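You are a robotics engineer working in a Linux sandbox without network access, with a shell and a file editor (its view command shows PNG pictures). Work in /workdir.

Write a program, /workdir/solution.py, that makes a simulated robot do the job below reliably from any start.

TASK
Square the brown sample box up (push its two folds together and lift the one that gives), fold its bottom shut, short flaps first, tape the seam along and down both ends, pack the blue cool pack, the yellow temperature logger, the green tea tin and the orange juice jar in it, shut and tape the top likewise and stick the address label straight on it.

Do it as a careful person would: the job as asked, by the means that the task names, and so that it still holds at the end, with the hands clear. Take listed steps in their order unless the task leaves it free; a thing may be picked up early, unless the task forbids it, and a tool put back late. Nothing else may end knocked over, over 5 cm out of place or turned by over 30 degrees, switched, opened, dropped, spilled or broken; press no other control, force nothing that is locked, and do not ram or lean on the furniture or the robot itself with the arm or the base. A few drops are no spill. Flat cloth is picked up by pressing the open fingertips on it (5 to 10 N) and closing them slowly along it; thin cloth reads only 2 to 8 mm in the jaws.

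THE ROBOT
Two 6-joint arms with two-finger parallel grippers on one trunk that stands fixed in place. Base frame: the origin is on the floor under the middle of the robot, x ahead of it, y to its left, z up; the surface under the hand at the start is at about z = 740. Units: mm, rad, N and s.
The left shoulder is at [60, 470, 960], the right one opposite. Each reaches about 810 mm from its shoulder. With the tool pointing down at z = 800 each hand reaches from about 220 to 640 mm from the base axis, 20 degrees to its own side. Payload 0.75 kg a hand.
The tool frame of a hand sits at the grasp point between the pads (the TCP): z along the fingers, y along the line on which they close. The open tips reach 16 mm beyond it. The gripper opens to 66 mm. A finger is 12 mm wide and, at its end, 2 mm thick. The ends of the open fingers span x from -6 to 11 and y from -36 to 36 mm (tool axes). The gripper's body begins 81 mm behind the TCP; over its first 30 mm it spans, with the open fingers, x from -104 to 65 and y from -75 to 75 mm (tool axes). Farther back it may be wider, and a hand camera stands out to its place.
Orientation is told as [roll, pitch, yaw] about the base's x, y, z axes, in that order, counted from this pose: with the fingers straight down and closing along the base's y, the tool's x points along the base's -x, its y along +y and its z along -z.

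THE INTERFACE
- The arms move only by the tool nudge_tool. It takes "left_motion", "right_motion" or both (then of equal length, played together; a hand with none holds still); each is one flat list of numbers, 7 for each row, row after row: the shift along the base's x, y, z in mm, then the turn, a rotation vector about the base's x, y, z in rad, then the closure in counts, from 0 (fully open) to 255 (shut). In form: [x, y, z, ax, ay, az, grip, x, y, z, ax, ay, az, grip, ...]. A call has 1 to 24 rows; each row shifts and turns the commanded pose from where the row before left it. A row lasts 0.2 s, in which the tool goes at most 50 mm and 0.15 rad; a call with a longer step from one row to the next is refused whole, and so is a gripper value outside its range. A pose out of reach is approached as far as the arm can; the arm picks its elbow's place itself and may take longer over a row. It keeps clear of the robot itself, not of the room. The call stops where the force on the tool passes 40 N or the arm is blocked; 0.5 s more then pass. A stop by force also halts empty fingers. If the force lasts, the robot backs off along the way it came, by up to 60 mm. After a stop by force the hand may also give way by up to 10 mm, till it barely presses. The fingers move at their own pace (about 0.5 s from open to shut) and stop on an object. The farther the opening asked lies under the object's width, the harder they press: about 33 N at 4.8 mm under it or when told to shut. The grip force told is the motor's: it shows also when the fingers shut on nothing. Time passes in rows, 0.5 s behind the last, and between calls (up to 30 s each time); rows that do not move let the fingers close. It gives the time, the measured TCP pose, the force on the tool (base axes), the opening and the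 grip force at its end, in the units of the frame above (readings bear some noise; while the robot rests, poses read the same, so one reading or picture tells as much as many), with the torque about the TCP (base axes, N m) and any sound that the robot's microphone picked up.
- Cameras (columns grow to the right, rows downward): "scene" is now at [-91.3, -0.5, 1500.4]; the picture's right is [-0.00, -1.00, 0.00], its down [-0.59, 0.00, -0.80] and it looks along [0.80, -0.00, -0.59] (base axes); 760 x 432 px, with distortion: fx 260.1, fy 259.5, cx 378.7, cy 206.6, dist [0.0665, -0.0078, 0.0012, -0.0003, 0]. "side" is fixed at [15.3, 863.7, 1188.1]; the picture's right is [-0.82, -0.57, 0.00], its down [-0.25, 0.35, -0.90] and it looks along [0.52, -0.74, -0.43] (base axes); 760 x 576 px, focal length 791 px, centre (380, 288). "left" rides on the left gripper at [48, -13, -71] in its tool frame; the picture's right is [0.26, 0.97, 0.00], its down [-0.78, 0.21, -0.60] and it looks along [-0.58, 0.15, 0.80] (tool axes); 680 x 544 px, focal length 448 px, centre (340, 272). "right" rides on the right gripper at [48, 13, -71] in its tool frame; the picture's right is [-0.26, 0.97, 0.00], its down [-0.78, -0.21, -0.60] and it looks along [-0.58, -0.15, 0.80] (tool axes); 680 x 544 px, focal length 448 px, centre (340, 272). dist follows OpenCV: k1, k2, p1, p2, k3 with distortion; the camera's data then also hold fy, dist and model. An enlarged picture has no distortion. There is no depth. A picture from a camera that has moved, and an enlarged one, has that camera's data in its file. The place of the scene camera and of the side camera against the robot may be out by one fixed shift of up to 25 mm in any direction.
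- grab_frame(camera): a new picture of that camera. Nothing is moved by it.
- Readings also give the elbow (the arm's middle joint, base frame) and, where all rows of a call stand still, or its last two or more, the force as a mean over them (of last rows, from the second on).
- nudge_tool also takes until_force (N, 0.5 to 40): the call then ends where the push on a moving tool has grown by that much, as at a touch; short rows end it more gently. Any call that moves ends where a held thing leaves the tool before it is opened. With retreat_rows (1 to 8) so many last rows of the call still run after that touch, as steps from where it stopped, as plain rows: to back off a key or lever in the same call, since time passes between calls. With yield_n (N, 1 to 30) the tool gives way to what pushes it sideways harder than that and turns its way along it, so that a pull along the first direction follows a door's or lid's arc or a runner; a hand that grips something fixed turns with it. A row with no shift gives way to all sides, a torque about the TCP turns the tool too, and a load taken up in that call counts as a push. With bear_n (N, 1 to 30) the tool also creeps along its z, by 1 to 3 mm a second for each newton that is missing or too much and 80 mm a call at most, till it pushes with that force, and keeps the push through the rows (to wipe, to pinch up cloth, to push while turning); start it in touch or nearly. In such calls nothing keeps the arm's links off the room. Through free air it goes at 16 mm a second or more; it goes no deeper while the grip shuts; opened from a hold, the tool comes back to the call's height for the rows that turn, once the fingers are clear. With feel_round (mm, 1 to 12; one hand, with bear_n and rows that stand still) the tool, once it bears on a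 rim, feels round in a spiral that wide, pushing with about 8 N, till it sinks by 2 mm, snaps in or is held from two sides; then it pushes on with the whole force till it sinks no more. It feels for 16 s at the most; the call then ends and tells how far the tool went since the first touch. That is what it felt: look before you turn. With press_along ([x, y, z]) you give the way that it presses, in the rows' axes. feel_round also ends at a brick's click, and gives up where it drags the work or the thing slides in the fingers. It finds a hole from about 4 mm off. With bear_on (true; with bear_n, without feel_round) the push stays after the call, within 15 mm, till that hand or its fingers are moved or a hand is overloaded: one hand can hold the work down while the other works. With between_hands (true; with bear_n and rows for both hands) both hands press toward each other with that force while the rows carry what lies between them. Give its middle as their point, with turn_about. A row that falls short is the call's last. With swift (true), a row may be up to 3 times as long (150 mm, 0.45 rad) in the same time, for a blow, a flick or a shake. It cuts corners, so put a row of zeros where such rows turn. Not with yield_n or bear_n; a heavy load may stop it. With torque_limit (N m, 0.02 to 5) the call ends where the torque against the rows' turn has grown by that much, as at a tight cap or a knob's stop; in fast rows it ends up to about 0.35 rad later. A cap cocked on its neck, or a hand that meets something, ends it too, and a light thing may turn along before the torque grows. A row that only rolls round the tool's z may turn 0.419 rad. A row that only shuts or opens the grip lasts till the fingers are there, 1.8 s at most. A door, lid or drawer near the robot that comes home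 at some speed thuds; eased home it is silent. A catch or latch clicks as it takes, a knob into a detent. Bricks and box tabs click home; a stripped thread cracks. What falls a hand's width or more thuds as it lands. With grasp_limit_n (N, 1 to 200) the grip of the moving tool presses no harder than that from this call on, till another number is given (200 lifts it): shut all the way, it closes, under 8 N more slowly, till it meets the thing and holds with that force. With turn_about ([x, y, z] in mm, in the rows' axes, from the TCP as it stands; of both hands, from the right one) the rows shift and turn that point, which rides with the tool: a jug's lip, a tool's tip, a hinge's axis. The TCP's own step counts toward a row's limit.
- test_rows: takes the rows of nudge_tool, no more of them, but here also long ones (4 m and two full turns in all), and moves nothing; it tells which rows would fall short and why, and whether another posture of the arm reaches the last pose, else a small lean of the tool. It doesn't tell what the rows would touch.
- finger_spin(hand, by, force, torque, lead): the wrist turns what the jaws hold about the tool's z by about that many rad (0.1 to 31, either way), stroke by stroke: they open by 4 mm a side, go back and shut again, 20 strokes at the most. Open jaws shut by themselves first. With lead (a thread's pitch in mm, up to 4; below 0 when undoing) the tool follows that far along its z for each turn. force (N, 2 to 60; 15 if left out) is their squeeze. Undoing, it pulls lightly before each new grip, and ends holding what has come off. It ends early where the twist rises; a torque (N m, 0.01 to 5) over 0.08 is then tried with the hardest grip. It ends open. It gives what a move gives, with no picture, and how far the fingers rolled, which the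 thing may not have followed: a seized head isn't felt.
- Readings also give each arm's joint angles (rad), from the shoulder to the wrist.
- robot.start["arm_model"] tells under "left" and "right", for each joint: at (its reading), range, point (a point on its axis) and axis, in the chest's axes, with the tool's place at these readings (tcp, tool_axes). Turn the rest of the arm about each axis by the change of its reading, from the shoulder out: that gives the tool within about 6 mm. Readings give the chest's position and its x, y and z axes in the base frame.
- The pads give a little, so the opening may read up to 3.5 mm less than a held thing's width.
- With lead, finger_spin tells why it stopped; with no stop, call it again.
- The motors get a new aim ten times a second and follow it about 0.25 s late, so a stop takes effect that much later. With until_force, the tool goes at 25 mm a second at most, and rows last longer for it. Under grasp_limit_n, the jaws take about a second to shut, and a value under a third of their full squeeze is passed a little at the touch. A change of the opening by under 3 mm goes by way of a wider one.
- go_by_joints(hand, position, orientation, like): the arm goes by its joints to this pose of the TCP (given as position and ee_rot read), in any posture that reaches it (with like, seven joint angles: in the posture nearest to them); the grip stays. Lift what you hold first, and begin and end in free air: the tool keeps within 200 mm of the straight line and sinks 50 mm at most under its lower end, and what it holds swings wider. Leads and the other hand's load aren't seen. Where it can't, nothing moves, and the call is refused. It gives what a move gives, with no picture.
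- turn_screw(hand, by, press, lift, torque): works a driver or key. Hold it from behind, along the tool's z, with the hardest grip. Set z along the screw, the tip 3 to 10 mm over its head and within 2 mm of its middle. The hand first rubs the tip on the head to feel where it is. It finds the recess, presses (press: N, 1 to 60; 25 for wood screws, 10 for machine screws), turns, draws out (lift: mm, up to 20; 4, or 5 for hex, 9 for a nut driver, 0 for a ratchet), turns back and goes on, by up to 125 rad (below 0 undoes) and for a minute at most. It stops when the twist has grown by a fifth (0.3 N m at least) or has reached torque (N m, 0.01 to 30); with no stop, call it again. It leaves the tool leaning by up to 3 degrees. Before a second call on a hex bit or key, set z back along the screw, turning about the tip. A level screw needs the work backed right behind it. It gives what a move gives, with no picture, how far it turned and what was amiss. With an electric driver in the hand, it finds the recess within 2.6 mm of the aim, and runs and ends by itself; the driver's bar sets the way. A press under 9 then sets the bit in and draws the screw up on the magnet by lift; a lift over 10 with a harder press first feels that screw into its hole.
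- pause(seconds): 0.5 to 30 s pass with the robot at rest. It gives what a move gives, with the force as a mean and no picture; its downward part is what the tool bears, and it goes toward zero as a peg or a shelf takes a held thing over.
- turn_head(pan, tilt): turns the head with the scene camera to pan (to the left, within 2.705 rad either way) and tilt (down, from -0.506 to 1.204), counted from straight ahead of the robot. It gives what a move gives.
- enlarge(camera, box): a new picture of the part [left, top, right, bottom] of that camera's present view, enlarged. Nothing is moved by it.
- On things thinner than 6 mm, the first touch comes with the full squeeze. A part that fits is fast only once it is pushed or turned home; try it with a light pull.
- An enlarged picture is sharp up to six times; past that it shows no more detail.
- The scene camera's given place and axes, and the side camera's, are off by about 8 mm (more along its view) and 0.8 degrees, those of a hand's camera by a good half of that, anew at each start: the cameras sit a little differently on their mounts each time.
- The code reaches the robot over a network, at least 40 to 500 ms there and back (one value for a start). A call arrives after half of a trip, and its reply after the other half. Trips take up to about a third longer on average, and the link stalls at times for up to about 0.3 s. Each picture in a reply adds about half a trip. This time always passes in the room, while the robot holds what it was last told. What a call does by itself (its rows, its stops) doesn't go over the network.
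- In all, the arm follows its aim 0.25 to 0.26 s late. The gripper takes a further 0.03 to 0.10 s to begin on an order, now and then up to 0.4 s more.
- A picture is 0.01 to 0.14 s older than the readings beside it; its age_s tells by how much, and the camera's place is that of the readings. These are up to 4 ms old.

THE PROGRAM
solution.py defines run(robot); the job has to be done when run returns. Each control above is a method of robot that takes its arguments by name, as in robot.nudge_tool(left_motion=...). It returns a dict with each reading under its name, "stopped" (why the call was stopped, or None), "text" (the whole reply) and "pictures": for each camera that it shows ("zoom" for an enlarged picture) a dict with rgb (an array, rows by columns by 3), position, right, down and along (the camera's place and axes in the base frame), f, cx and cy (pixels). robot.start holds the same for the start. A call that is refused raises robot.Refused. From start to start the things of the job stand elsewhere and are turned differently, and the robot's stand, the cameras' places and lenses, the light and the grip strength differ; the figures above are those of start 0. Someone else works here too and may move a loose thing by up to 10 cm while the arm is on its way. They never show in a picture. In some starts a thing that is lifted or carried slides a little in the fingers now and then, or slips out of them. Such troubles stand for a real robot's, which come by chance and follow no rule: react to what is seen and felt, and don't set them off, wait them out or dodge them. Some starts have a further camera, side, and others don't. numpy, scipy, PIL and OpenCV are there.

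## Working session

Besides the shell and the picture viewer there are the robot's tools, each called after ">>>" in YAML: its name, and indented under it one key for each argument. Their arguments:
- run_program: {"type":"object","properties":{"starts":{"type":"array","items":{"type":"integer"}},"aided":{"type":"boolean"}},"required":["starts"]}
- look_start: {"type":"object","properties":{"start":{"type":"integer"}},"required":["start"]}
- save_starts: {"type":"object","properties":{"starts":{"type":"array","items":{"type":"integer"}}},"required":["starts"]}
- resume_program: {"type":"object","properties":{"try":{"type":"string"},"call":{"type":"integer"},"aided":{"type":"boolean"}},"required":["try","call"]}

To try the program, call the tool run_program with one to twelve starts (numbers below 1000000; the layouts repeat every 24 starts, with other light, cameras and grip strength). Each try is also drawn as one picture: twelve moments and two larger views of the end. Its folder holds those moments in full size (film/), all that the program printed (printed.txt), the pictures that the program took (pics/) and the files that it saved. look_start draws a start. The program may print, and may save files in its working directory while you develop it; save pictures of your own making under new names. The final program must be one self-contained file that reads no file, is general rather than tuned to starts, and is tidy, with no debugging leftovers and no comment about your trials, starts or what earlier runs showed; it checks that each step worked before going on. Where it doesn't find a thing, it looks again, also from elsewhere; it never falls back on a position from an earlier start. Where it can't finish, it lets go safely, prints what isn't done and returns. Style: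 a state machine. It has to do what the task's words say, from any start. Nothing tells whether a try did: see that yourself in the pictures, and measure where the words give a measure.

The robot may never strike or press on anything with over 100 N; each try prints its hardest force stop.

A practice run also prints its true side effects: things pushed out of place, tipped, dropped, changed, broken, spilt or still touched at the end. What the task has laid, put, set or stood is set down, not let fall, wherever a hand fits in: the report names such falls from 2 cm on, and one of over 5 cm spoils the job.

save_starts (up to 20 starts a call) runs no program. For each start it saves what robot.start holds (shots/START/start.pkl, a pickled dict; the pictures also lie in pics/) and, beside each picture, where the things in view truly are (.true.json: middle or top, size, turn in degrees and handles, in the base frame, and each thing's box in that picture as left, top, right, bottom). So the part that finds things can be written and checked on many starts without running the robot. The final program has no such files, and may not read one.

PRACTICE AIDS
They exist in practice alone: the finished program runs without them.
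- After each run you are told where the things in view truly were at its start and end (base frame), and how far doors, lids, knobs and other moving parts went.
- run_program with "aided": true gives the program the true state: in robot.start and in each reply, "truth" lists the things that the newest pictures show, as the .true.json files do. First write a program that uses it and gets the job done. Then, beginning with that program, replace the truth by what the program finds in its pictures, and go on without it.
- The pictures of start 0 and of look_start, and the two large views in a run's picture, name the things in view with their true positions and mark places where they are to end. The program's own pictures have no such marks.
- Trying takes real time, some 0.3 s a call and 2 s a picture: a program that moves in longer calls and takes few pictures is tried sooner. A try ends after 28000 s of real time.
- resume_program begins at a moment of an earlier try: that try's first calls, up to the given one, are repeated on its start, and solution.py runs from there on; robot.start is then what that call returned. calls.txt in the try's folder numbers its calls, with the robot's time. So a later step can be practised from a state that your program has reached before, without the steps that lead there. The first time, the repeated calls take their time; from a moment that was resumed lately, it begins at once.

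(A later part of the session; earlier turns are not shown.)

>>> run_program:
  starts: [3600,3602,3604,3606,3608,3610,3613,3615,3617,3619,3621,3623]

```text
start 3600: the program ran to its end; ended at 1004 s after 520 calls; force stops 0; side effects: none; picture: runs/087_start3600/film.png
truly, at the start (base frame, mm): brown sample box middle [489.0, 138.0, 742.0], turned -100.0 degrees; blue cool pack middle [582.0, 355.0, 752.0], turned 25.0 degrees; brown sample box inside top [445.0, 146.0, 828.0], turned -100.0 degrees; yellow temperature logger middle [520.0, 529.0, 750.0], turned -2.0 degrees; green tea tin middle [444.0, 345.0, 760.0], turned -58.0 degrees; orange juice jar middle [375.0, 510.0, 770.0], turned 165.0 degrees; address label middle [561.0, -421.0, 815.0], turned -66.0 degrees; brown sample box back bottom flap middle [367.0, -13.0, 752.0], turned to 0.0 degrees (shut 90.0, open 0.0); brown sample box right bottom flap middle [364.0, -48.0, 745.0], turned to -0.0 degrees (shut 90.0, open 0.0); brown sample box back wall middle [459.0, -29.0, 752.0], turned to 178.0 degrees (shut 90.0, open 0.0); brown sample box back top flap middle [551.0, -45.0, 752.0], turned to 0.0 degrees (shut 90.0, open 0.0); brown sample box front bottom flap middle [396.0, 155.0, 742.0], turned to 0.0 degrees (shut 90.0, open 0.0); brown sample box left bottom flap middle [406.0, 189.0, 749.0], turned to 0.0 degrees (shut 90.0, open 0.0); brown sample box left wall middle [495.0, 173.0, 749.0], turned to 2.0 degrees (shut 90.0, open 0.0); brown sample box front top flap middle [581.0, 122.0, 742.0], turned to 0.0 degrees (shut 90.0, open 0.0); brown sample box left top flap middle [583.0, 157.0, 749.0], turned to 0.0 degrees (shut 90.0, open 0.0)
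truly, at the end (base frame, mm): brown sample box middle [454.0, 64.0, 792.0], turned -44.0 degrees; blue cool pack middle [390.0, -5.0, 759.0], turned -45.0 degrees; brown sample box inside top [393.0, 1.0, 748.0], turned -44.0 degrees; yellow temperature logger middle [387.0, -4.0, 781.0], turned -44.0 degrees; green tea tin middle [435.0, 42.0, 763.0], turned 92.0 degrees; orange juice jar middle [351.0, -44.0, 774.0], turned 137.0 degrees; address label middle [361.0, -31.0, 845.0], turned -133.0 degrees; label feeder middle [585.0, -411.0, 777.0], turned -66.0 degrees
truly, parts that move: brown sample box back bottom flap turns from 90 (shut) to 0 (open) degrees: 0 at the start, 0 to 90.3 on the way, 90 at the end; brown sample box right bottom flap turns from 90 (shut) to 0 (open) degrees: -0 at the start, -0 to 159 on the way, 89.7 at the end; brown sample box back wall turns from 90 (shut) to 0 (open) degrees: 178 at the start, 45 to 178 on the way, 90.1 at the end; brown sample box back top flap turns from 90 (shut) to 0 (open) degrees: 0 at the start, -72.6 to 90.4 on the way, 90.3 at the end; brown sample box front bottom flap turns from 90 (shut) to 0 (open) degrees: 0 at the start, 0 to 90.4 on the way, 90 at the end; brown sample box left bottom flap turns from 90 (shut) to 0 (open) degrees: 0 at the start, 0 to 158.8 on the way, 89.7 at the end; brown sample box left wall turns from 90 (shut) to 0 (open) degrees: 2 at the start, 2 to 135 on the way, 89.9 at the end; brown sample box front top flap turns from 90 (shut) to 0 (open) degrees: 0 at the start, -71.6 to 90.3 on the way, 90.2 at the end
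The parcel is done.

start 3602: the program ran to its end; ended at 1020 s after 516 calls; force stops 0; side effects: none; picture: runs/087_start3602/film.png
truly, at the start (base frame, mm): brown sample box middle [485.0, 24.0, 742.0], turned -94.0 degrees; blue cool pack middle [388.0, 288.0, 752.0], turned 22.0 degrees; brown sample box inside top [441.0, 28.0, 828.0], turned -94.0 degrees; yellow temperature logger middle [515.0, 210.0, 750.0], turned -64.0 degrees; green tea tin middle [422.0, 435.0, 760.0], turned -111.0 degrees; orange juice jar middle [593.0, 337.0, 770.0], turned -30.0 degrees; address label middle [394.0, -546.0, 815.0], turned -81.0 degrees; brown sample box back bottom flap middle [378.0, -138.0, 752.0], turned to 0.0 degrees (shut 90.0, open 0.0); brown sample box right bottom flap middle [380.0, -173.0, 745.0], turned to -0.0 degrees (shut 90.0, open 0.0); brown sample box back wall middle [472.0, -145.0, 752.0], turned to 178.0 degrees (shut 90.0, open 0.0); brown sample box front bottom flap middle [391.0, 31.0, 742.0], turned to 0.0 degrees (shut 90.0, open 0.0); brown sample box left bottom flap middle [398.0, 66.0, 749.0], turned to 0.0 degrees (shut 90.0, open 0.0); brown sample box back top flap middle [566.0, -152.0, 752.0], turned to 0.0 degrees (shut 90.0, open 0.0); brown sample box left wall middle [488.0, 59.0, 749.0], turned to 2.0 degrees (shut 90.0, open 0.0); brown sample box left top flap middle [577.0, 52.0, 749.0], turned to 0.0 degrees (shut 90.0, open 0.0); brown sample box front top flap middle [579.0, 17.0, 742.0], turned to 0.0 degrees (shut 90.0, open 0.0)
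truly, at the end (base frame, mm): brown sample box middle [455.0, 34.0, 792.0], turned -42.0 degrees; blue cool pack middle [394.0, -35.0, 759.0], turned 137.0 degrees; brown sample box inside top [396.0, -30.0, 748.0], turned -42.0 degrees; yellow temperature logger middle [390.0, -37.0, 781.0], turned -43.0 degrees; green tea tin middle [437.0, 12.0, 763.0], turned 40.0 degrees; orange juice jar middle [355.0, -77.0, 774.0], turned -133.0 degrees; address label middle [367.0, -63.0, 845.0], turned -134.0 degrees; label feeder middle [420.0, -541.0, 777.0], turned -82.0 degrees; red tape gun middle [487.0, -374.0, 769.0], turned -9.0 degrees
truly, parts that move: brown sample box back bottom flap turns from 90 (shut) to 0 (open) degrees: 0 at the start, 0 to 90.4 on the way, 90 at the end; brown sample box right bottom flap turns from 90 (shut) to 0 (open) degrees: -0 at the start, -0 to 158.6 on the way, 89.7 at the end; brown sample box back wall turns from 90 (shut) to 0 (open) degrees: 178 at the start, 45 to 178 on the way, 90 at the end; brown sample box front bottom flap turns from 90 (shut) to 0 (open) degrees: 0 at the start, 0 to 90.4 on the way, 90 at the end; brown sample box left bottom flap turns from 90 (shut) to 0 (open) degrees: 0 at the start, 0 to 159.2 on the way, 89.7 at the end; brown sample box back top flap turns from 90 (shut) to 0 (open) degrees: 0 at the start, -70.5 to 90.3 on the way, 90.3 at the end; brown sample box left wall turns from 90 (shut) to 0 (open) degrees: 2 at the start, 2 to 135 on the way, 90 at the end; brown sample box left top flap turns from 90 (shut) to 0 (open) degrees: 0 at the start, 0 to 159.9 on the way, 90 at the end
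The parcel is done.

start 3604: the program ran to its end; ended at 949 s after 522 calls; force stops 0; side effects: none; picture: runs/087_start3604/film.png
truly, at the start (base frame, mm): brown sample box middle [485.0, 94.0, 742.0], turned -96.0 degrees; blue cool pack middle [628.0, 291.0, 752.0], turned 127.0 degrees; brown sample box inside top [441.0, 98.0, 828.0], turned -96.0 degrees; yellow temperature logger middle [437.0, 331.0, 750.0], turned -32.0 degrees; green tea tin middle [387.0, 452.0, 760.0], turned 54.0 degrees; orange juice jar middle [355.0, 304.0, 770.0], turned 97.0 degrees; address label middle [562.0, -473.0, 815.0], turned -97.0 degrees; brown sample box back bottom flap middle [376.0, -66.0, 752.0], turned to 0.0 degrees (shut 90.0, open 0.0); brown sample box right bottom flap middle [376.0, -102.0, 745.0], turned to -0.0 degrees (shut 90.0, open 0.0); brown sample box back wall middle [469.0, -76.0, 752.0], turned to 178.0 degrees (shut 90.0, open 0.0); brown sample box front bottom flap middle [392.0, 103.0, 742.0], turned to 0.0 degrees (shut 90.0, open 0.0); brown sample box left bottom flap middle [399.0, 137.0, 749.0], turned to 0.0 degrees (shut 90.0, open 0.0); brown sample box left wall middle [489.0, 129.0, 749.0], turned to 2.0 degrees (shut 90.0, open 0.0); brown sample box back top flap middle [562.0, -85.0, 752.0], turned to 0.0 degrees (shut 90.0, open 0.0); brown sample box front top flap middle [579.0, 84.0, 742.0], turned to 0.0 degrees (shut 90.0, open 0.0); brown sample box left top flap middle [578.0, 120.0, 749.0], turned to 0.0 degrees (shut 90.0, open 0.0)
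truly, at the end (base frame, mm): brown sample box middle [430.0, 39.0, 792.0], turned -35.0 degrees; blue cool pack middle [377.0, -38.0, 759.0], turned 144.0 degrees; brown sample box inside top [380.0, -32.0, 748.0], turned -35.0 degrees; yellow temperature logger middle [372.0, -40.0, 781.0], turned -39.0 degrees; orange juice jar middle [342.0, -82.0, 774.0], turned 55.0 degrees; address label middle [352.0, -66.0, 845.0], turned -124.0 degrees; red tape gun middle [450.0, -300.0, 769.0], turned 10.0 degrees; label feeder middle [588.0, -476.0, 777.0], turned -97.0 degrees
truly, parts that move: brown sample box back bottom flap turns from 90 (shut) to 0 (open) degrees: 0 at the start, 0 to 90.3 on the way, 90 at the end; brown sample box right bottom flap turns from 90 (shut) to 0 (open) degrees: -0 at the start, -0 to 158.4 on the way, 89.7 at the end; brown sample box back wall turns from 90 (shut) to 0 (open) degrees: 178 at the start, 45 to 178 on the way, 90 at the end; brown sample box front bottom flap turns from 90 (shut) to 0 (open) degrees: 0 at the start, 0 to 90.3 on the way, 90 at the end; brown sample box left bottom flap turns from 90 (shut) to 0 (open) degrees: 0 at the start, 0 to 159.1 on the way, 89.7 at the end; brown sample box left wall turns from 90 (shut) to 0 (open) degrees: 2 at the start, 2 to 135 on the way, 90 at the end; brown sample box back top flap turns from 90 (shut) to 0 (open) degrees: 0 at the start, -71.9 to 90.3 on the way, 90.3 at the end; brown sample box front top flap turns from 90 (shut) to 0 (open) degrees: 0 at the start, -69.3 to 90.3 on the way, 90.2 at the end
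The parcel is done.

start 3606: the program ran to its end; ended at 1016 s after 511 calls; force stops 0; side effects: none; picture: runs/087_start3606/film.png
truly, at the start (base frame, mm): brown sample box middle [459.0, 48.0, 742.0], turned -82.0 degrees; blue cool pack middle [454.0, 355.0, 752.0], turned -19.0 degrees; brown sample box inside top [415.0, 41.0, 828.0], turned -82.0 degrees; yellow temperature logger middle [681.0, 257.0, 750.0], turned -97.0 degrees; green tea tin middle [332.0, 302.0, 760.0], turned 48.0 degrees; orange juice jar middle [561.0, 248.0, 770.0], turned 8.0 degrees; address label middle [420.0, -567.0, 815.0], turned -94.0 degrees; brown sample box back bottom flap middle [391.0, -134.0, 752.0], turned to 0.0 degrees (shut 90.0, open 0.0); brown sample box left wall middle [454.0, 83.0, 749.0], turned to 2.0 degrees (shut 90.0, open 0.0); brown sample box front bottom flap middle [366.0, 34.0, 742.0], turned to 0.0 degrees (shut 90.0, open 0.0); brown sample box left top flap middle [543.0, 96.0, 749.0], turned to 0.0 degrees (shut 90.0, open 0.0); brown sample box left bottom flap middle [365.0, 69.0, 749.0], turned to 0.0 degrees (shut 90.0, open 0.0); brown sample box back wall middle [484.0, -120.0, 752.0], turned to 178.0 degrees (shut 90.0, open 0.0); brown sample box front top flap middle [552.0, 62.0, 742.0], turned to 0.0 degrees (shut 90.0, open 0.0); brown sample box back top flap middle [577.0, -107.0, 752.0], turned to 0.0 degrees (shut 90.0, open 0.0)
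truly, at the end (base frame, mm): brown sample box middle [438.0, 36.0, 792.0], turned -34.0 degrees; blue cool pack middle [388.0, -37.0, 759.0], turned -34.0 degrees; brown sample box inside top [390.0, -36.0, 748.0], turned -34.0 degrees; yellow temperature logger middle [384.0, -42.0, 781.0], turned -40.0 degrees; green tea tin middle [423.0, 12.0, 763.0], turned -116.0 degrees; orange juice jar middle [354.0, -88.0, 774.0], turned -34.0 degrees; address label middle [368.0, -74.0, 845.0], turned -123.0 degrees; label feeder middle [446.0, -569.0, 777.0], turned -95.0 degrees; red tape gun middle [524.0, -359.0, 769.0], turned 14.0 degrees
truly, parts that move: brown sample box back bottom flap turns from 90 (shut) to 0 (open) degrees: 0 at the start, 0 to 90.3 on the way, 90 at the end; brown sample box left wall turns from 90 (shut) to 0 (open) degrees: 2 at the start, 2 to 134.9 on the way, 89.8 at the end; brown sample box front bottom flap turns from 90 (shut) to 0 (open) degrees: 0 at the start, 0 to 90.3 on the way, 90 at the end; brown sample box left top flap turns from 90 (shut) to 0 (open) degrees: 0 at the start, 0 to 158.9 on the way, 90 at the end; brown sample box left bottom flap turns from 90 (shut) to 0 (open) degrees: 0 at the start, 0 to 158.7 on the way, 89.7 at the end; brown sample box back wall turns from 90 (shut) to 0 (open) degrees: 178 at the start, 45.1 to 178 on the way, 90.2 at the end; brown sample box front top flap turns from 90 (shut) to 0 (open) degrees: 0 at the start, -68.1 to 90.3 on the way, 90.2 at the end; brown sample box back top flap turns from 90 (shut) to 0 (open) degrees: 0 at the start, -71.7 to 90.3 on the way, 90.3 at the end
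The parcel is done.

start 3608: the program ran to its end; ended at 996 s after 503 calls; force stops 0; side effects: none; picture: runs/087_start3608/film.png
truly, at the start (base frame, mm): brown sample box middle [490.0, 112.0, 742.0], turned -87.0 degrees; blue cool pack middle [638.0, 383.0, 752.0], turned 141.0 degrees; brown sample box inside top [446.0, 110.0, 828.0], turned -87.0 degrees; yellow temperature logger middle [374.0, 544.0, 750.0], turned -116.0 degrees; green tea tin middle [300.0, 356.0, 760.0], turned 54.0 degrees; orange juice jar middle [521.0, 368.0, 770.0], turned 168.0 degrees; address label middle [406.0, -496.0, 815.0], turned -55.0 degrees; brown sample box back bottom flap middle [405.0, -63.0, 752.0], turned to 0.0 degrees (shut 90.0, open 0.0); brown sample box right bottom flap middle [411.0, -97.0, 745.0], turned to -0.0 degrees (shut 90.0, open 0.0); brown sample box back wall middle [499.0, -58.0, 752.0], turned to 178.0 degrees (shut 90.0, open 0.0); brown sample box front bottom flap middle [396.0, 107.0, 742.0], turned to 0.0 degrees (shut 90.0, open 0.0); brown sample box left bottom flap middle [398.0, 142.0, 749.0], turned to 0.0 degrees (shut 90.0, open 0.0); brown sample box left wall middle [488.0, 147.0, 749.0], turned to 2.0 degrees (shut 90.0, open 0.0); brown sample box back top flap middle [593.0, -53.0, 752.0], turned to 0.0 degrees (shut 90.0, open 0.0); red tape gun middle [457.0, -264.0, 769.0], turned -8.0 degrees; brown sample box front top flap middle [584.0, 117.0, 742.0], turned to 0.0 degrees (shut 90.0, open 0.0)
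truly, at the end (base frame, mm): brown sample box middle [425.0, 40.0, 792.0], turned -44.0 degrees; blue cool pack middle [361.0, -25.0, 759.0], turned 136.0 degrees; brown sample box inside top [365.0, -23.0, 748.0], turned -44.0 degrees; yellow temperature logger middle [358.0, -26.0, 781.0], turned -46.0 degrees; orange juice jar middle [322.0, -69.0, 774.0], turned -44.0 degrees; address label middle [334.0, -52.0, 845.0], turned -133.0 degrees; label feeder middle [428.0, -481.0, 777.0], turned -55.0 degrees; red tape gun middle [456.0, -262.0, 769.0], turned -8.0 degrees
truly, parts that move: brown sample box back bottom flap turns from 90 (shut) to 0 (open) degrees: 0 at the start, 0 to 90.4 on the way, 90 at the end; brown sample box right bottom flap turns from 90 (shut) to 0 (open) degrees: -0 at the start, -0 to 158.6 on the way, 89.7 at the end; brown sample box back wall turns from 90 (shut) to 0 (open) degrees: 178 at the start, 45 to 178 on the way, 90.1 at the end; brown sample box front bottom flap turns from 90 (shut) to 0 (open) degrees: 0 at the start, 0 to 90.4 on the way, 90 at the end; brown sample box left bottom flap turns from 90 (shut) to 0 (open) degrees: 0 at the start, 0 to 158.7 on the way, 89.7 at the end; brown sample box left wall turns from 90 (shut) to 0 (open) degrees: 2 at the start, 2 to 135 on the way, 89.9 at the end; brown sample box back top flap turns from 90 (shut) to 0 (open) degrees: 0 at the start, -73 to 90.4 on the way, 90.3 at the end; brown sample box front top flap turns from 90 (shut) to 0 (open) degrees: 0 at the start, -71.5 to 90.4 on the way, 90.2 at the end
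The parcel is done.

start 3610: the program ran to its end; ended at 935 s after 488 calls; force stops 0; side effects: none; picture: runs/087_start3610/film.png
truly, at the start (base frame, mm): brown sample box middle [400.0, 33.0, 742.0], turned -76.0 degrees; blue cool pack middle [594.0, 260.0, 752.0], turned 79.0 degrees; brown sample box inside top [356.0, 23.0, 828.0], turned -76.0 degrees; yellow temperature logger middle [446.0, 345.0, 750.0], turned 122.0 degrees; green tea tin middle [291.0, 262.0, 760.0], turned -93.0 degrees; orange juice jar middle [383.0, 221.0, 770.0], turned 175.0 degrees; address label middle [435.0, -540.0, 815.0], turned -90.0 degrees; brown sample box back bottom flap middle [349.0, -154.0, 752.0], turned to 0.0 degrees (shut 90.0, open 0.0); brown sample box front bottom flap middle [309.0, 11.0, 742.0], turned to 0.0 degrees (shut 90.0, open 0.0); brown sample box back wall middle [440.0, -132.0, 752.0], turned to 178.0 degrees (shut 90.0, open 0.0); brown sample box left bottom flap middle [304.0, 46.0, 749.0], turned to 0.0 degrees (shut 90.0, open 0.0); brown sample box left wall middle [391.0, 67.0, 749.0], turned to 2.0 degrees (shut 90.0, open 0.0); brown sample box back top flap middle [531.0, -110.0, 752.0], turned to 0.0 degrees (shut 90.0, open 0.0); brown sample box front top flap middle [491.0, 55.0, 742.0], turned to 0.0 degrees (shut 90.0, open 0.0); brown sample box left top flap middle [479.0, 89.0, 749.0], turned to 0.0 degrees (shut 90.0, open 0.0); red tape gun middle [485.0, -348.0, 769.0], turned -6.0 degrees
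truly, at the end (base frame, mm): brown sample box middle [390.0, 49.0, 792.0], turned -34.0 degrees; blue cool pack middle [340.0, -29.0, 759.0], turned 146.0 degrees; brown sample box inside top [342.0, -23.0, 748.0], turned -34.0 degrees; yellow temperature logger middle [338.0, -31.0, 781.0], turned 146.0 degrees; green tea tin middle [374.0, 26.0, 763.0], turned 65.0 degrees; orange juice jar middle [307.0, -75.0, 774.0], turned 146.0 degrees; address label middle [316.0, -58.0, 845.0], turned -123.0 degrees; label feeder middle [461.0, -541.0, 777.0], turned -90.0 degrees; red tape gun middle [488.0, -348.0, 769.0], turned -8.0 degrees
truly, parts that move: brown sample box back bottom flap turns from 90 (shut) to 0 (open) degrees: 0 at the start, 0 to 90.3 on the way, 90 at the end; brown sample box front bottom flap turns from 90 (shut) to 0 (open) degrees: 0 at the start, 0 to 90.3 on the way, 90 at the end; brown sample box back wall turns from 90 (shut) to 0 (open) degrees: 178 at the start, 45 to 178 on the way, 90 at the end; brown sample box left bottom flap turns from 90 (shut) to 0 (open) degrees: 0 at the start, 0 to 158.7 on the way, 89.7 at the end; brown sample box left wall turns from 90 (shut) to 0 (open) degrees: 2 at the start, 2 to 135 on the way, 90 at the end; brown sample box back top flap turns from 90 (shut) to 0 (open) degrees: 0 at the start, -70.5 to 90.3 on the way, 90.3 at the end; brown sample box front top flap turns from 90 (shut) to 0 (open) degrees: 0 at the start, -70.1 to 90.3 on the way, 90.2 at the end; brown sample box left top flap turns from 90 (shut) to 0 (open) degrees: 0 at the start, 0 to 158.8 on the way, 90 at the end
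The parcel is done.

start 3613: the program ran to its end; ended at 983 s after 500 calls; force stops 0; side effects: none; picture: runs/087_start3613/film.png
truly, at the start (base frame, mm): brown sample box middle [404.0, 99.0, 742.0], turned -83.0 degrees; blue cool pack middle [604.0, 320.0, 752.0], turned 36.0 degrees; brown sample box inside top [360.0, 94.0, 828.0], turned -83.0 degrees; yellow temperature logger middle [480.0, 380.0, 750.0], turned 111.0 degrees; green tea tin middle [401.0, 324.0, 760.0], turned 171.0 degrees; orange juice jar middle [445.0, 502.0, 770.0], turned 46.0 degrees; address label middle [490.0, -492.0, 815.0], turned -58.0 degrees; brown sample box back bottom flap middle [331.0, -80.0, 752.0], turned to 0.0 degrees (shut 90.0, open 0.0); brown sample box back wall middle [424.0, -69.0, 752.0], turned to 178.0 degrees (shut 90.0, open 0.0); brown sample box front bottom flap middle [311.0, 88.0, 742.0], turned to 0.0 degrees (shut 90.0, open 0.0); brown sample box left bottom flap middle [311.0, 124.0, 749.0], turned to 0.0 degrees (shut 90.0, open 0.0); brown sample box back top flap middle [518.0, -58.0, 752.0], turned to 0.0 degrees (shut 90.0, open 0.0); brown sample box left wall middle [400.0, 134.0, 749.0], turned to 2.0 degrees (shut 90.0, open 0.0); brown sample box front top flap middle [497.0, 111.0, 742.0], turned to 0.0 degrees (shut 90.0, open 0.0); brown sample box left top flap middle [489.0, 145.0, 749.0], turned to 0.0 degrees (shut 90.0, open 0.0); red tape gun middle [580.0, -279.0, 769.0], turned 2.0 degrees
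truly, at the end (base frame, mm): brown sample box middle [415.0, 54.0, 792.0], turned -43.0 degrees; blue cool pack middle [352.0, -13.0, 759.0], turned -43.0 degrees; brown sample box inside top [356.0, -10.0, 748.0], turned -43.0 degrees; yellow temperature logger middle [351.0, -16.0, 781.0], turned 134.0 degrees; green tea tin middle [396.0, 33.0, 763.0], turned -34.0 degrees; orange juice jar middle [313.0, -56.0, 774.0], turned 137.0 degrees; address label middle [324.0, -45.0, 845.0], turned -133.0 degrees; label feeder middle [512.0, -478.0, 777.0], turned -58.0 degrees
truly, parts that move: brown sample box back bottom flap turns from 90 (shut) to 0 (open) degrees: 0 at the start, -0.2 to 90.3 on the way, 90 at the end; brown sample box back wall turns from 90 (shut) to 0 (open) degrees: 178 at the start, 45 to 178 on the way, 90.1 at the end; brown sample box front bottom flap turns from 90 (shut) to 0 (open) degrees: 0 at the start, 0 to 90.4 on the way, 90 at the end; brown sample box left bottom flap turns from 90 (shut) to 0 (open) degrees: 0 at the start, 0 to 158.4 on the way, 89.7 at the end; brown sample box back top flap turns from 90 (shut) to 0 (open) degrees: 0 at the start, -71.8 to 90.4 on the way, 90.3 at the end; brown sample box left wall turns from 90 (shut) to 0 (open) degrees: 2 at the start, 2 to 135 on the way, 89.9 at the end; brown sample box front top flap turns from 90 (shut) to 0 (open) degrees: 0 at the start, -69.9 to 90.4 on the way, 90.2 at the end; brown sample box left top flap turns from 90 (shut) to 0 (open) degrees: 0 at the start, 0 to 158.7 on the way, 90 at the end
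The parcel is done.

start 3615: the program ran to its end; ended at 1164 s after 537 calls; force stops 0; side effects: none; picture: runs/087_start3615/film.png
truly, at the start (base frame, mm): brown sample box middle [433.0, 133.0, 742.0], turned -79.0 degrees; blue cool pack middle [486.0, 399.0, 752.0], turned -65.0 degrees; brown sample box inside top [389.0, 124.0, 828.0], turned -79.0 degrees; yellow temperature logger middle [694.0, 358.0, 750.0], turned -162.0 degrees; green tea tin middle [391.0, 453.0, 760.0], turned 7.0 degrees; orange juice jar middle [503.0, 520.0, 770.0], turned -28.0 degrees; address label middle [397.0, -409.0, 815.0], turned -114.0 degrees; brown sample box back bottom flap middle [375.0, -52.0, 752.0], turned to 0.0 degrees (shut 90.0, open 0.0); brown sample box back wall middle [467.0, -33.0, 752.0], turned to 178.0 degrees (shut 90.0, open 0.0); brown sample box front bottom flap middle [341.0, 115.0, 742.0], turned to 0.0 degrees (shut 90.0, open 0.0); brown sample box left bottom flap middle [338.0, 150.0, 749.0], turned to 0.0 degrees (shut 90.0, open 0.0); brown sample box left wall middle [426.0, 168.0, 749.0], turned to 2.0 degrees (shut 90.0, open 0.0); brown sample box back top flap middle [558.0, -14.0, 752.0], turned to 0.0 degrees (shut 90.0, open 0.0); brown sample box front top flap middle [525.0, 152.0, 742.0], turned to 0.0 degrees (shut 90.0, open 0.0); brown sample box left top flap middle [514.0, 186.0, 749.0], turned to 0.0 degrees (shut 90.0, open 0.0); red tape gun middle [547.0, -199.0, 769.0], turned -5.0 degrees
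truly, at the end (base frame, mm): brown sample box middle [442.0, 78.0, 792.0], turned -43.0 degrees; blue cool pack middle [380.0, 11.0, 759.0], turned -44.0 degrees; brown sample box inside top [382.0, 15.0, 748.0], turned -43.0 degrees; yellow temperature logger middle [379.0, 10.0, 781.0], turned 133.0 degrees; green tea tin middle [419.0, 59.0, 763.0], turned 162.0 degrees; orange juice jar middle [337.0, -29.0, 774.0], turned -134.0 degrees; address label middle [354.0, -17.0, 845.0], turned -133.0 degrees; label feeder middle [420.0, -419.0, 777.0], turned -114.0 degrees
truly, parts that move: brown sample box back bottom flap turns from 90 (shut) to 0 (open) degrees: 0 at the start, -0.2 to 90.4 on the way, 90 at the end; brown sample box back wall turns from 90 (shut) to 0 (open) degrees: 178 at the start, 45 to 178 on the way, 89.6 at the end; brown sample box front bottom flap turns from 90 (shut) to 0 (open) degrees: 0 at the start, 0 to 90.4 on the way, 90 at the end; brown sample box left bottom flap turns from 90 (shut) to 0 (open) degrees: 0 at the start, 0 to 158.5 on the way, 89.7 at the end; brown sample box left wall turns from 90 (shut) to 0 (open) degrees: 2 at the start, 2 to 135 on the way, 90.4 at the end; brown sample box back top flap turns from 90 (shut) to 0 (open) degrees: 0 at the start, -70.9 to 90.3 on the way, 90.3 at the end; brown sample box front top flap turns from 90 (shut) to 0 (open) degrees: 0 at the start, -69.2 to 90.3 on the way, 90.2 at the end; brown sample box left top flap turns from 90 (shut) to 0 (open) degrees: 0 at the start, 0 to 158.8 on the way, 90 at the end
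The parcel is done.

start 3617: the program ran to its end; ended at 963 s after 521 calls; force stops 0; side effects: none; picture: runs/087_start3617/film.png
truly, at the start (base frame, mm): brown sample box middle [451.0, 75.0, 742.0], turned -96.0 degrees; blue cool pack middle [580.0, 315.0, 752.0], turned 75.0 degrees; brown sample box inside top [407.0, 79.0, 828.0], turned -96.0 degrees; yellow temperature logger middle [391.0, 275.0, 750.0], turned -92.0 degrees; green tea tin middle [413.0, 361.0, 760.0], turned -170.0 degrees; orange juice jar middle [476.0, 282.0, 770.0], turned -148.0 degrees; address label middle [499.0, -524.0, 815.0], turned -94.0 degrees; brown sample box back bottom flap middle [341.0, -85.0, 752.0], turned to 0.0 degrees (shut 90.0, open 0.0); brown sample box back wall middle [435.0, -94.0, 752.0], turned to 178.0 degrees (shut 90.0, open 0.0); brown sample box right bottom flap middle [342.0, -120.0, 745.0], turned to -0.0 degrees (shut 90.0, open 0.0); brown sample box front bottom flap middle [358.0, 84.0, 742.0], turned to 0.0 degrees (shut 90.0, open 0.0); brown sample box back top flap middle [528.0, -103.0, 752.0], turned to 0.0 degrees (shut 90.0, open 0.0); brown sample box left bottom flap middle [365.0, 119.0, 749.0], turned to 0.0 degrees (shut 90.0, open 0.0); brown sample box left wall middle [454.0, 110.0, 749.0], turned to 2.0 degrees (shut 90.0, open 0.0); brown sample box front top flap middle [544.0, 66.0, 742.0], turned to 0.0 degrees (shut 90.0, open 0.0); red tape gun middle [431.0, -296.0, 769.0], turned 10.0 degrees
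truly, at the end (base frame, mm): brown sample box middle [419.0, 50.0, 792.0], turned -34.0 degrees; blue cool pack middle [367.0, -29.0, 759.0], turned 147.0 degrees; brown sample box inside top [371.0, -22.0, 748.0], turned -34.0 degrees; yellow temperature logger middle [369.0, -32.0, 781.0], turned -35.0 degrees; green tea tin middle [403.0, 26.0, 763.0], turned -13.0 degrees; orange juice jar middle [335.0, -74.0, 774.0], turned 146.0 degrees; address label middle [348.0, -57.0, 845.0], turned -122.0 degrees; label feeder middle [525.0, -525.0, 777.0], turned -94.0 degrees; red tape gun middle [432.0, -292.0, 769.0], turned 10.0 degrees
truly, parts that move: brown sample box back bottom flap turns from 90 (shut) to 0 (open) degrees: 0 at the start, 0 to 90.4 on the way, 90 at the end; brown sample box back wall turns from 90 (shut) to 0 (open) degrees: 178 at the start, 45.1 to 178 on the way, 90 at the end; brown sample box right bottom flap turns from 90 (shut) to 0 (open) degrees: -0 at the start, -0 to 158.8 on the way, 89.7 at the end; brown sample box front bottom flap turns from 90 (shut) to 0 (open) degrees: 0 at the start, 0 to 90.4 on the way, 90 at the end; brown sample box back top flap turns from 90 (shut) to 0 (open) degrees: 0 at the start, -70 to 90.4 on the way, 90.3 at the end; brown sample box left bottom flap turns from 90 (shut) to 0 (open) degrees: 0 at the start, 0 to 158.6 on the way, 89.7 at the end; brown sample box left wall turns from 90 (shut) to 0 (open) degrees: 2 at the start, 2 to 134.9 on the way, 90 at the end; brown sample box front top flap turns from 90 (shut) to 0 (open) degrees: 0 at the start, -68.2 to 90.4 on the way, 90.2 at the end
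The parcel is done.

start 3619: the program ran to its end; ended at 1083 s after 510 calls; force stops 0; side effects: none; picture: runs/087_start3619/film.png
truly, at the start (base frame, mm): brown sample box middle [486.0, 202.0, 742.0], turned -93.0 degrees; blue cool pack middle [469.0, 426.0, 752.0], turned 12.0 degrees; brown sample box inside top [441.0, 204.0, 828.0], turned -93.0 degrees; yellow temperature logger middle [431.0, 553.0, 750.0], turned -42.0 degrees; green tea tin middle [322.0, 418.0, 760.0], turned -174.0 degrees; orange juice jar middle [327.0, 545.0, 770.0], turned 144.0 degrees; address label middle [373.0, -418.0, 815.0], turned -63.0 degrees; brown sample box back bottom flap middle [383.0, 37.0, 752.0], turned to 0.0 degrees (shut 90.0, open 0.0); brown sample box right bottom flap middle [385.0, 1.0, 745.0], turned to -0.0 degrees (shut 90.0, open 0.0); brown sample box back wall middle [477.0, 32.0, 752.0], turned to 178.0 degrees (shut 90.0, open 0.0); red tape gun middle [411.0, -199.0, 769.0], turned -8.0 degrees; brown sample box front bottom flap middle [392.0, 206.0, 742.0], turned to 0.0 degrees (shut 90.0, open 0.0); brown sample box left bottom flap middle [398.0, 241.0, 749.0], turned to 0.0 degrees (shut 90.0, open 0.0); brown sample box back top flap middle [571.0, 27.0, 752.0], turned to 0.0 degrees (shut 90.0, open 0.0); brown sample box left wall middle [488.0, 237.0, 749.0], turned to 2.0 degrees (shut 90.0, open 0.0)
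truly, at the end (base frame, mm): brown sample box middle [411.0, 114.0, 792.0], turned -43.0 degrees; blue cool pack middle [349.0, 47.0, 759.0], turned -44.0 degrees; brown sample box inside top [351.0, 51.0, 748.0], turned -43.0 degrees; yellow temperature logger middle [348.0, 44.0, 781.0], turned -48.0 degrees; green tea tin middle [392.0, 93.0, 763.0], turned -23.0 degrees; orange juice jar middle [309.0, 5.0, 774.0], turned -133.0 degrees; address label middle [317.0, 19.0, 845.0], turned -134.0 degrees; label feeder middle [396.0, -406.0, 777.0], turned -63.0 degrees
truly, parts that move: brown sample box back bottom flap turns from 90 (shut) to 0 (open) degrees: 0 at the start, 0 to 90.3 on the way, 90 at the end; brown sample box right bottom flap turns from 90 (shut) to 0 (open) degrees: -0 at the start, -0 to 158.4 on the way, 89.7 at the end; brown sample box back wall turns from 90 (shut) to 0 (open) degrees: 178 at the start, 45 to 178 on the way, 90.3 at the end; brown sample box front bottom flap turns from 90 (shut) to 0 (open) degrees: 0 at the start, 0 to 90.3 on the way, 90 at the end; brown sample box left bottom flap turns from 90 (shut) to 0 (open) degrees: 0 at the start, 0 to 158.7 on the way, 89.7 at the end; brown sample box back top flap turns from 90 (shut) to 0 (open) degrees: 0 at the start, -71.4 to 90.4 on the way, 90.3 at the end; brown sample box left wall turns from 90 (shut) to 0 (open) degrees: 2 at the start, 2 to 135 on the way, 89.7 at the end; brown sample box right wall turns from 90 (shut) to 0 (open) degrees: 2 at the start, 2 to 91.5 on the way, 89.7 at the end
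The parcel is done.

start 3621: the program ran to its end; ended at 939 s after 485 calls; force stops 0; side effects: none; picture: runs/087_start3621/film.png
truly, at the start (base frame, mm): brown sample box middle [470.0, 47.0, 742.0], turned -114.0 degrees; blue cool pack middle [642.0, 286.0, 752.0], turned -85.0 degrees; brown sample box inside top [430.0, 65.0, 828.0], turned -114.0 degrees; yellow temperature logger middle [323.0, 392.0, 750.0], turned 102.0 degrees; green tea tin middle [502.0, 277.0, 760.0], turned -164.0 degrees; orange juice jar middle [401.0, 258.0, 770.0], turned -20.0 degrees; address label middle [519.0, -567.0, 815.0], turned -83.0 degrees; brown sample box back bottom flap middle [316.0, -71.0, 752.0], turned to 0.0 degrees (shut 90.0, open 0.0); brown sample box back wall middle [402.0, -109.0, 752.0], turned to 178.0 degrees (shut 90.0, open 0.0); brown sample box back top flap middle [488.0, -146.0, 752.0], turned to 0.0 degrees (shut 90.0, open 0.0); brown sample box front bottom flap middle [384.0, 85.0, 742.0], turned to 0.0 degrees (shut 90.0, open 0.0); brown sample box left bottom flap middle [402.0, 115.0, 749.0], turned to 0.0 degrees (shut 90.0, open 0.0); brown sample box left wall middle [485.0, 79.0, 749.0], turned to 2.0 degrees (shut 90.0, open 0.0); brown sample box front top flap middle [556.0, 9.0, 742.0], turned to 0.0 degrees (shut 90.0, open 0.0); brown sample box left top flap middle [567.0, 43.0, 749.0], turned to 0.0 degrees (shut 90.0, open 0.0); red tape gun middle [550.0, -379.0, 769.0], turned -10.0 degrees
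truly, at the end (base frame, mm): brown sample box middle [398.0, 43.0, 792.0], turned -34.0 degrees; blue cool pack middle [348.0, -35.0, 759.0], turned -34.0 degrees; brown sample box inside top [350.0, -29.0, 748.0], turned -34.0 degrees; yellow temperature logger middle [345.0, -40.0, 781.0], turned 143.0 degrees; green tea tin middle [382.0, 19.0, 763.0], turned -12.0 degrees; orange juice jar middle [315.0, -81.0, 774.0], turned -34.0 degrees; address label middle [323.0, -66.0, 845.0], turned -124.0 degrees; label feeder middle [545.0, -564.0, 777.0], turned -83.0 degrees; red tape gun middle [552.0, -377.0, 769.0], turned -10.0 degrees
truly, parts that move: brown sample box back bottom flap turns from 90 (shut) to 0 (open) degrees: 0 at the start, 0 to 90.3 on the way, 90 at the end; brown sample box back wall turns from 90 (shut) to 0 (open) degrees: 178 at the start, 45 to 178 on the way, 90.1 at the end; brown sample box back top flap turns from 90 (shut) to 0 (open) degrees: 0 at the start, -70.5 to 90.3 on the way, 90.3 at the end; brown sample box front bottom flap turns from 90 (shut) to 0 (open) degrees: 0 at the start, 0 to 90.3 on the way, 90 at the end; brown sample box left bottom flap turns from 90 (shut) to 0 (open) degrees: 0 at the start, 0 to 159 on the way, 89.7 at the end; brown sample box left wall turns from 90 (shut) to 0 (open) degrees: 2 at the start, 2 to 135 on the way, 89.9 at the end; brown sample box front top flap turns from 90 (shut) to 0 (open) degrees: 0 at the start, -70.9 to 90.3 on the way, 90.2 at the end; brown sample box left top flap turns from 90 (shut) to 0 (open) degrees: 0 at the start, 0 to 159 on the way, 90 at the end
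The parcel is done.

start 3623: the program ran to its end; ended at 995 s after 504 calls; force stops 0; side effects: none; picture: runs/087_start3623/film.png
truly, at the start (base frame, mm): brown sample box middle [385.0, 104.0, 742.0], turned -70.0 degrees; blue cool pack middle [558.0, 427.0, 752.0], turned 155.0 degrees; brown sample box inside top [343.0, 89.0, 828.0], turned -70.0 degrees; yellow temperature logger middle [646.0, 229.0, 750.0], turned 32.0 degrees; green tea tin middle [308.0, 325.0, 760.0], turned 0.0 degrees; orange juice jar middle [316.0, 434.0, 770.0], turned 53.0 degrees; address label middle [448.0, -493.0, 815.0], turned -92.0 degrees; brown sample box back bottom flap middle [354.0, -87.0, 752.0], turned to 0.0 degrees (shut 90.0, open 0.0); brown sample box back wall middle [442.0, -55.0, 752.0], turned to 178.0 degrees (shut 90.0, open 0.0); brown sample box front bottom flap middle [296.0, 73.0, 742.0], turned to 0.0 degrees (shut 90.0, open 0.0); brown sample box left bottom flap middle [288.0, 107.0, 749.0], turned to 0.0 degrees (shut 90.0, open 0.0); brown sample box left wall middle [373.0, 137.0, 749.0], turned to 2.0 degrees (shut 90.0, open 0.0); brown sample box back top flap middle [530.0, -24.0, 752.0], turned to 0.0 degrees (shut 90.0, open 0.0); brown sample box front top flap middle [473.0, 136.0, 742.0], turned to 0.0 degrees (shut 90.0, open 0.0); brown sample box left top flap middle [457.0, 168.0, 749.0], turned to 0.0 degrees (shut 90.0, open 0.0); red tape gun middle [442.0, -296.0, 769.0], turned -1.0 degrees
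truly, at the end (base frame, mm): brown sample box middle [399.0, 58.0, 792.0], turned -33.0 degrees; blue cool pack middle [348.0, -21.0, 759.0], turned 146.0 degrees; brown sample box inside top [352.0, -14.0, 748.0], turned -33.0 degrees; yellow temperature logger middle [347.0, -24.0, 781.0], turned -36.0 degrees; green tea tin middle [383.0, 35.0, 763.0], turned 162.0 degrees; orange juice jar middle [316.0, -67.0, 774.0], turned -124.0 degrees; address label middle [327.0, -52.0, 845.0], turned -123.0 degrees; label feeder middle [474.0, -494.0, 777.0], turned -92.0 degrees; red tape gun middle [444.0, -294.0, 769.0], turned 2.0 degrees
truly, parts that move: brown sample box back bottom flap turns from 90 (shut) to 0 (open) degrees: 0 at the start, 0 to 90.4 on the way, 90 at the end; brown sample box back wall turns from 90 (shut) to 0 (open) degrees: 178 at the start, 45 to 178 on the way, 90 at the end; brown sample box front bottom flap turns from 90 (shut) to 0 (open) degrees: 0 at the start, 0 to 90.5 on the way, 90 at the end; brown sample box left bottom flap turns from 90 (shut) to 0 (open) degrees: 0 at the start, 0 to 158.8 on the way, 89.7 at the end; brown sample box left wall turns from 90 (shut) to 0 (open) degrees: 2 at the start, 2 to 135 on the way, 90 at the end; brown sample box back top flap turns from 90 (shut) to 0 (open) degrees: 0 at the start, -70.9 to 90.3 on the way, 90.3 at the end; brown sample box front top flap turns from 90 (shut) to 0 (open) degrees: 0 at the start, -66.7 to 90.3 on the way, 90.2 at the end; brown sample box left top flap turns from 90 (shut) to 0 (open) degrees: 0 at the start, 0 to 158.9 on the way, 90 at the end
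The parcel is done.
```

```bash
cd /workdir && cp solution.py fallback_087.py
ls runs/087_start3600 runs/087_start3600/film; ls runs/087_start3600/pics | wc -l; ls runs/087_start3600/pics | tail -20
```

```text
runs/087_start3600:
calls.txt
film
film.png
pics
printed.txt
solution.py

runs/087_start3600/film:
00_0s.png
01_37s.png
02_75s.png
03_111s.png
04_159s.png
05_222s.png
06_354s.png
07_492s.png
08_642s.png
09_754s.png
10_885s.png
11_1004s.png
228
511_right.json
511_right.png
520_zoom.json
520_zoom.png
538_zoom.json
538_zoom.png
540_right.json
540_right.png
542_right.json
542_right.png
550_zoom.json
550_zoom.png
551_zoom.json
551_zoom.png
553_left.json
553_left.png
575_zoom.json
575_zoom.png
576_zoom.json
576_zoom.png
```

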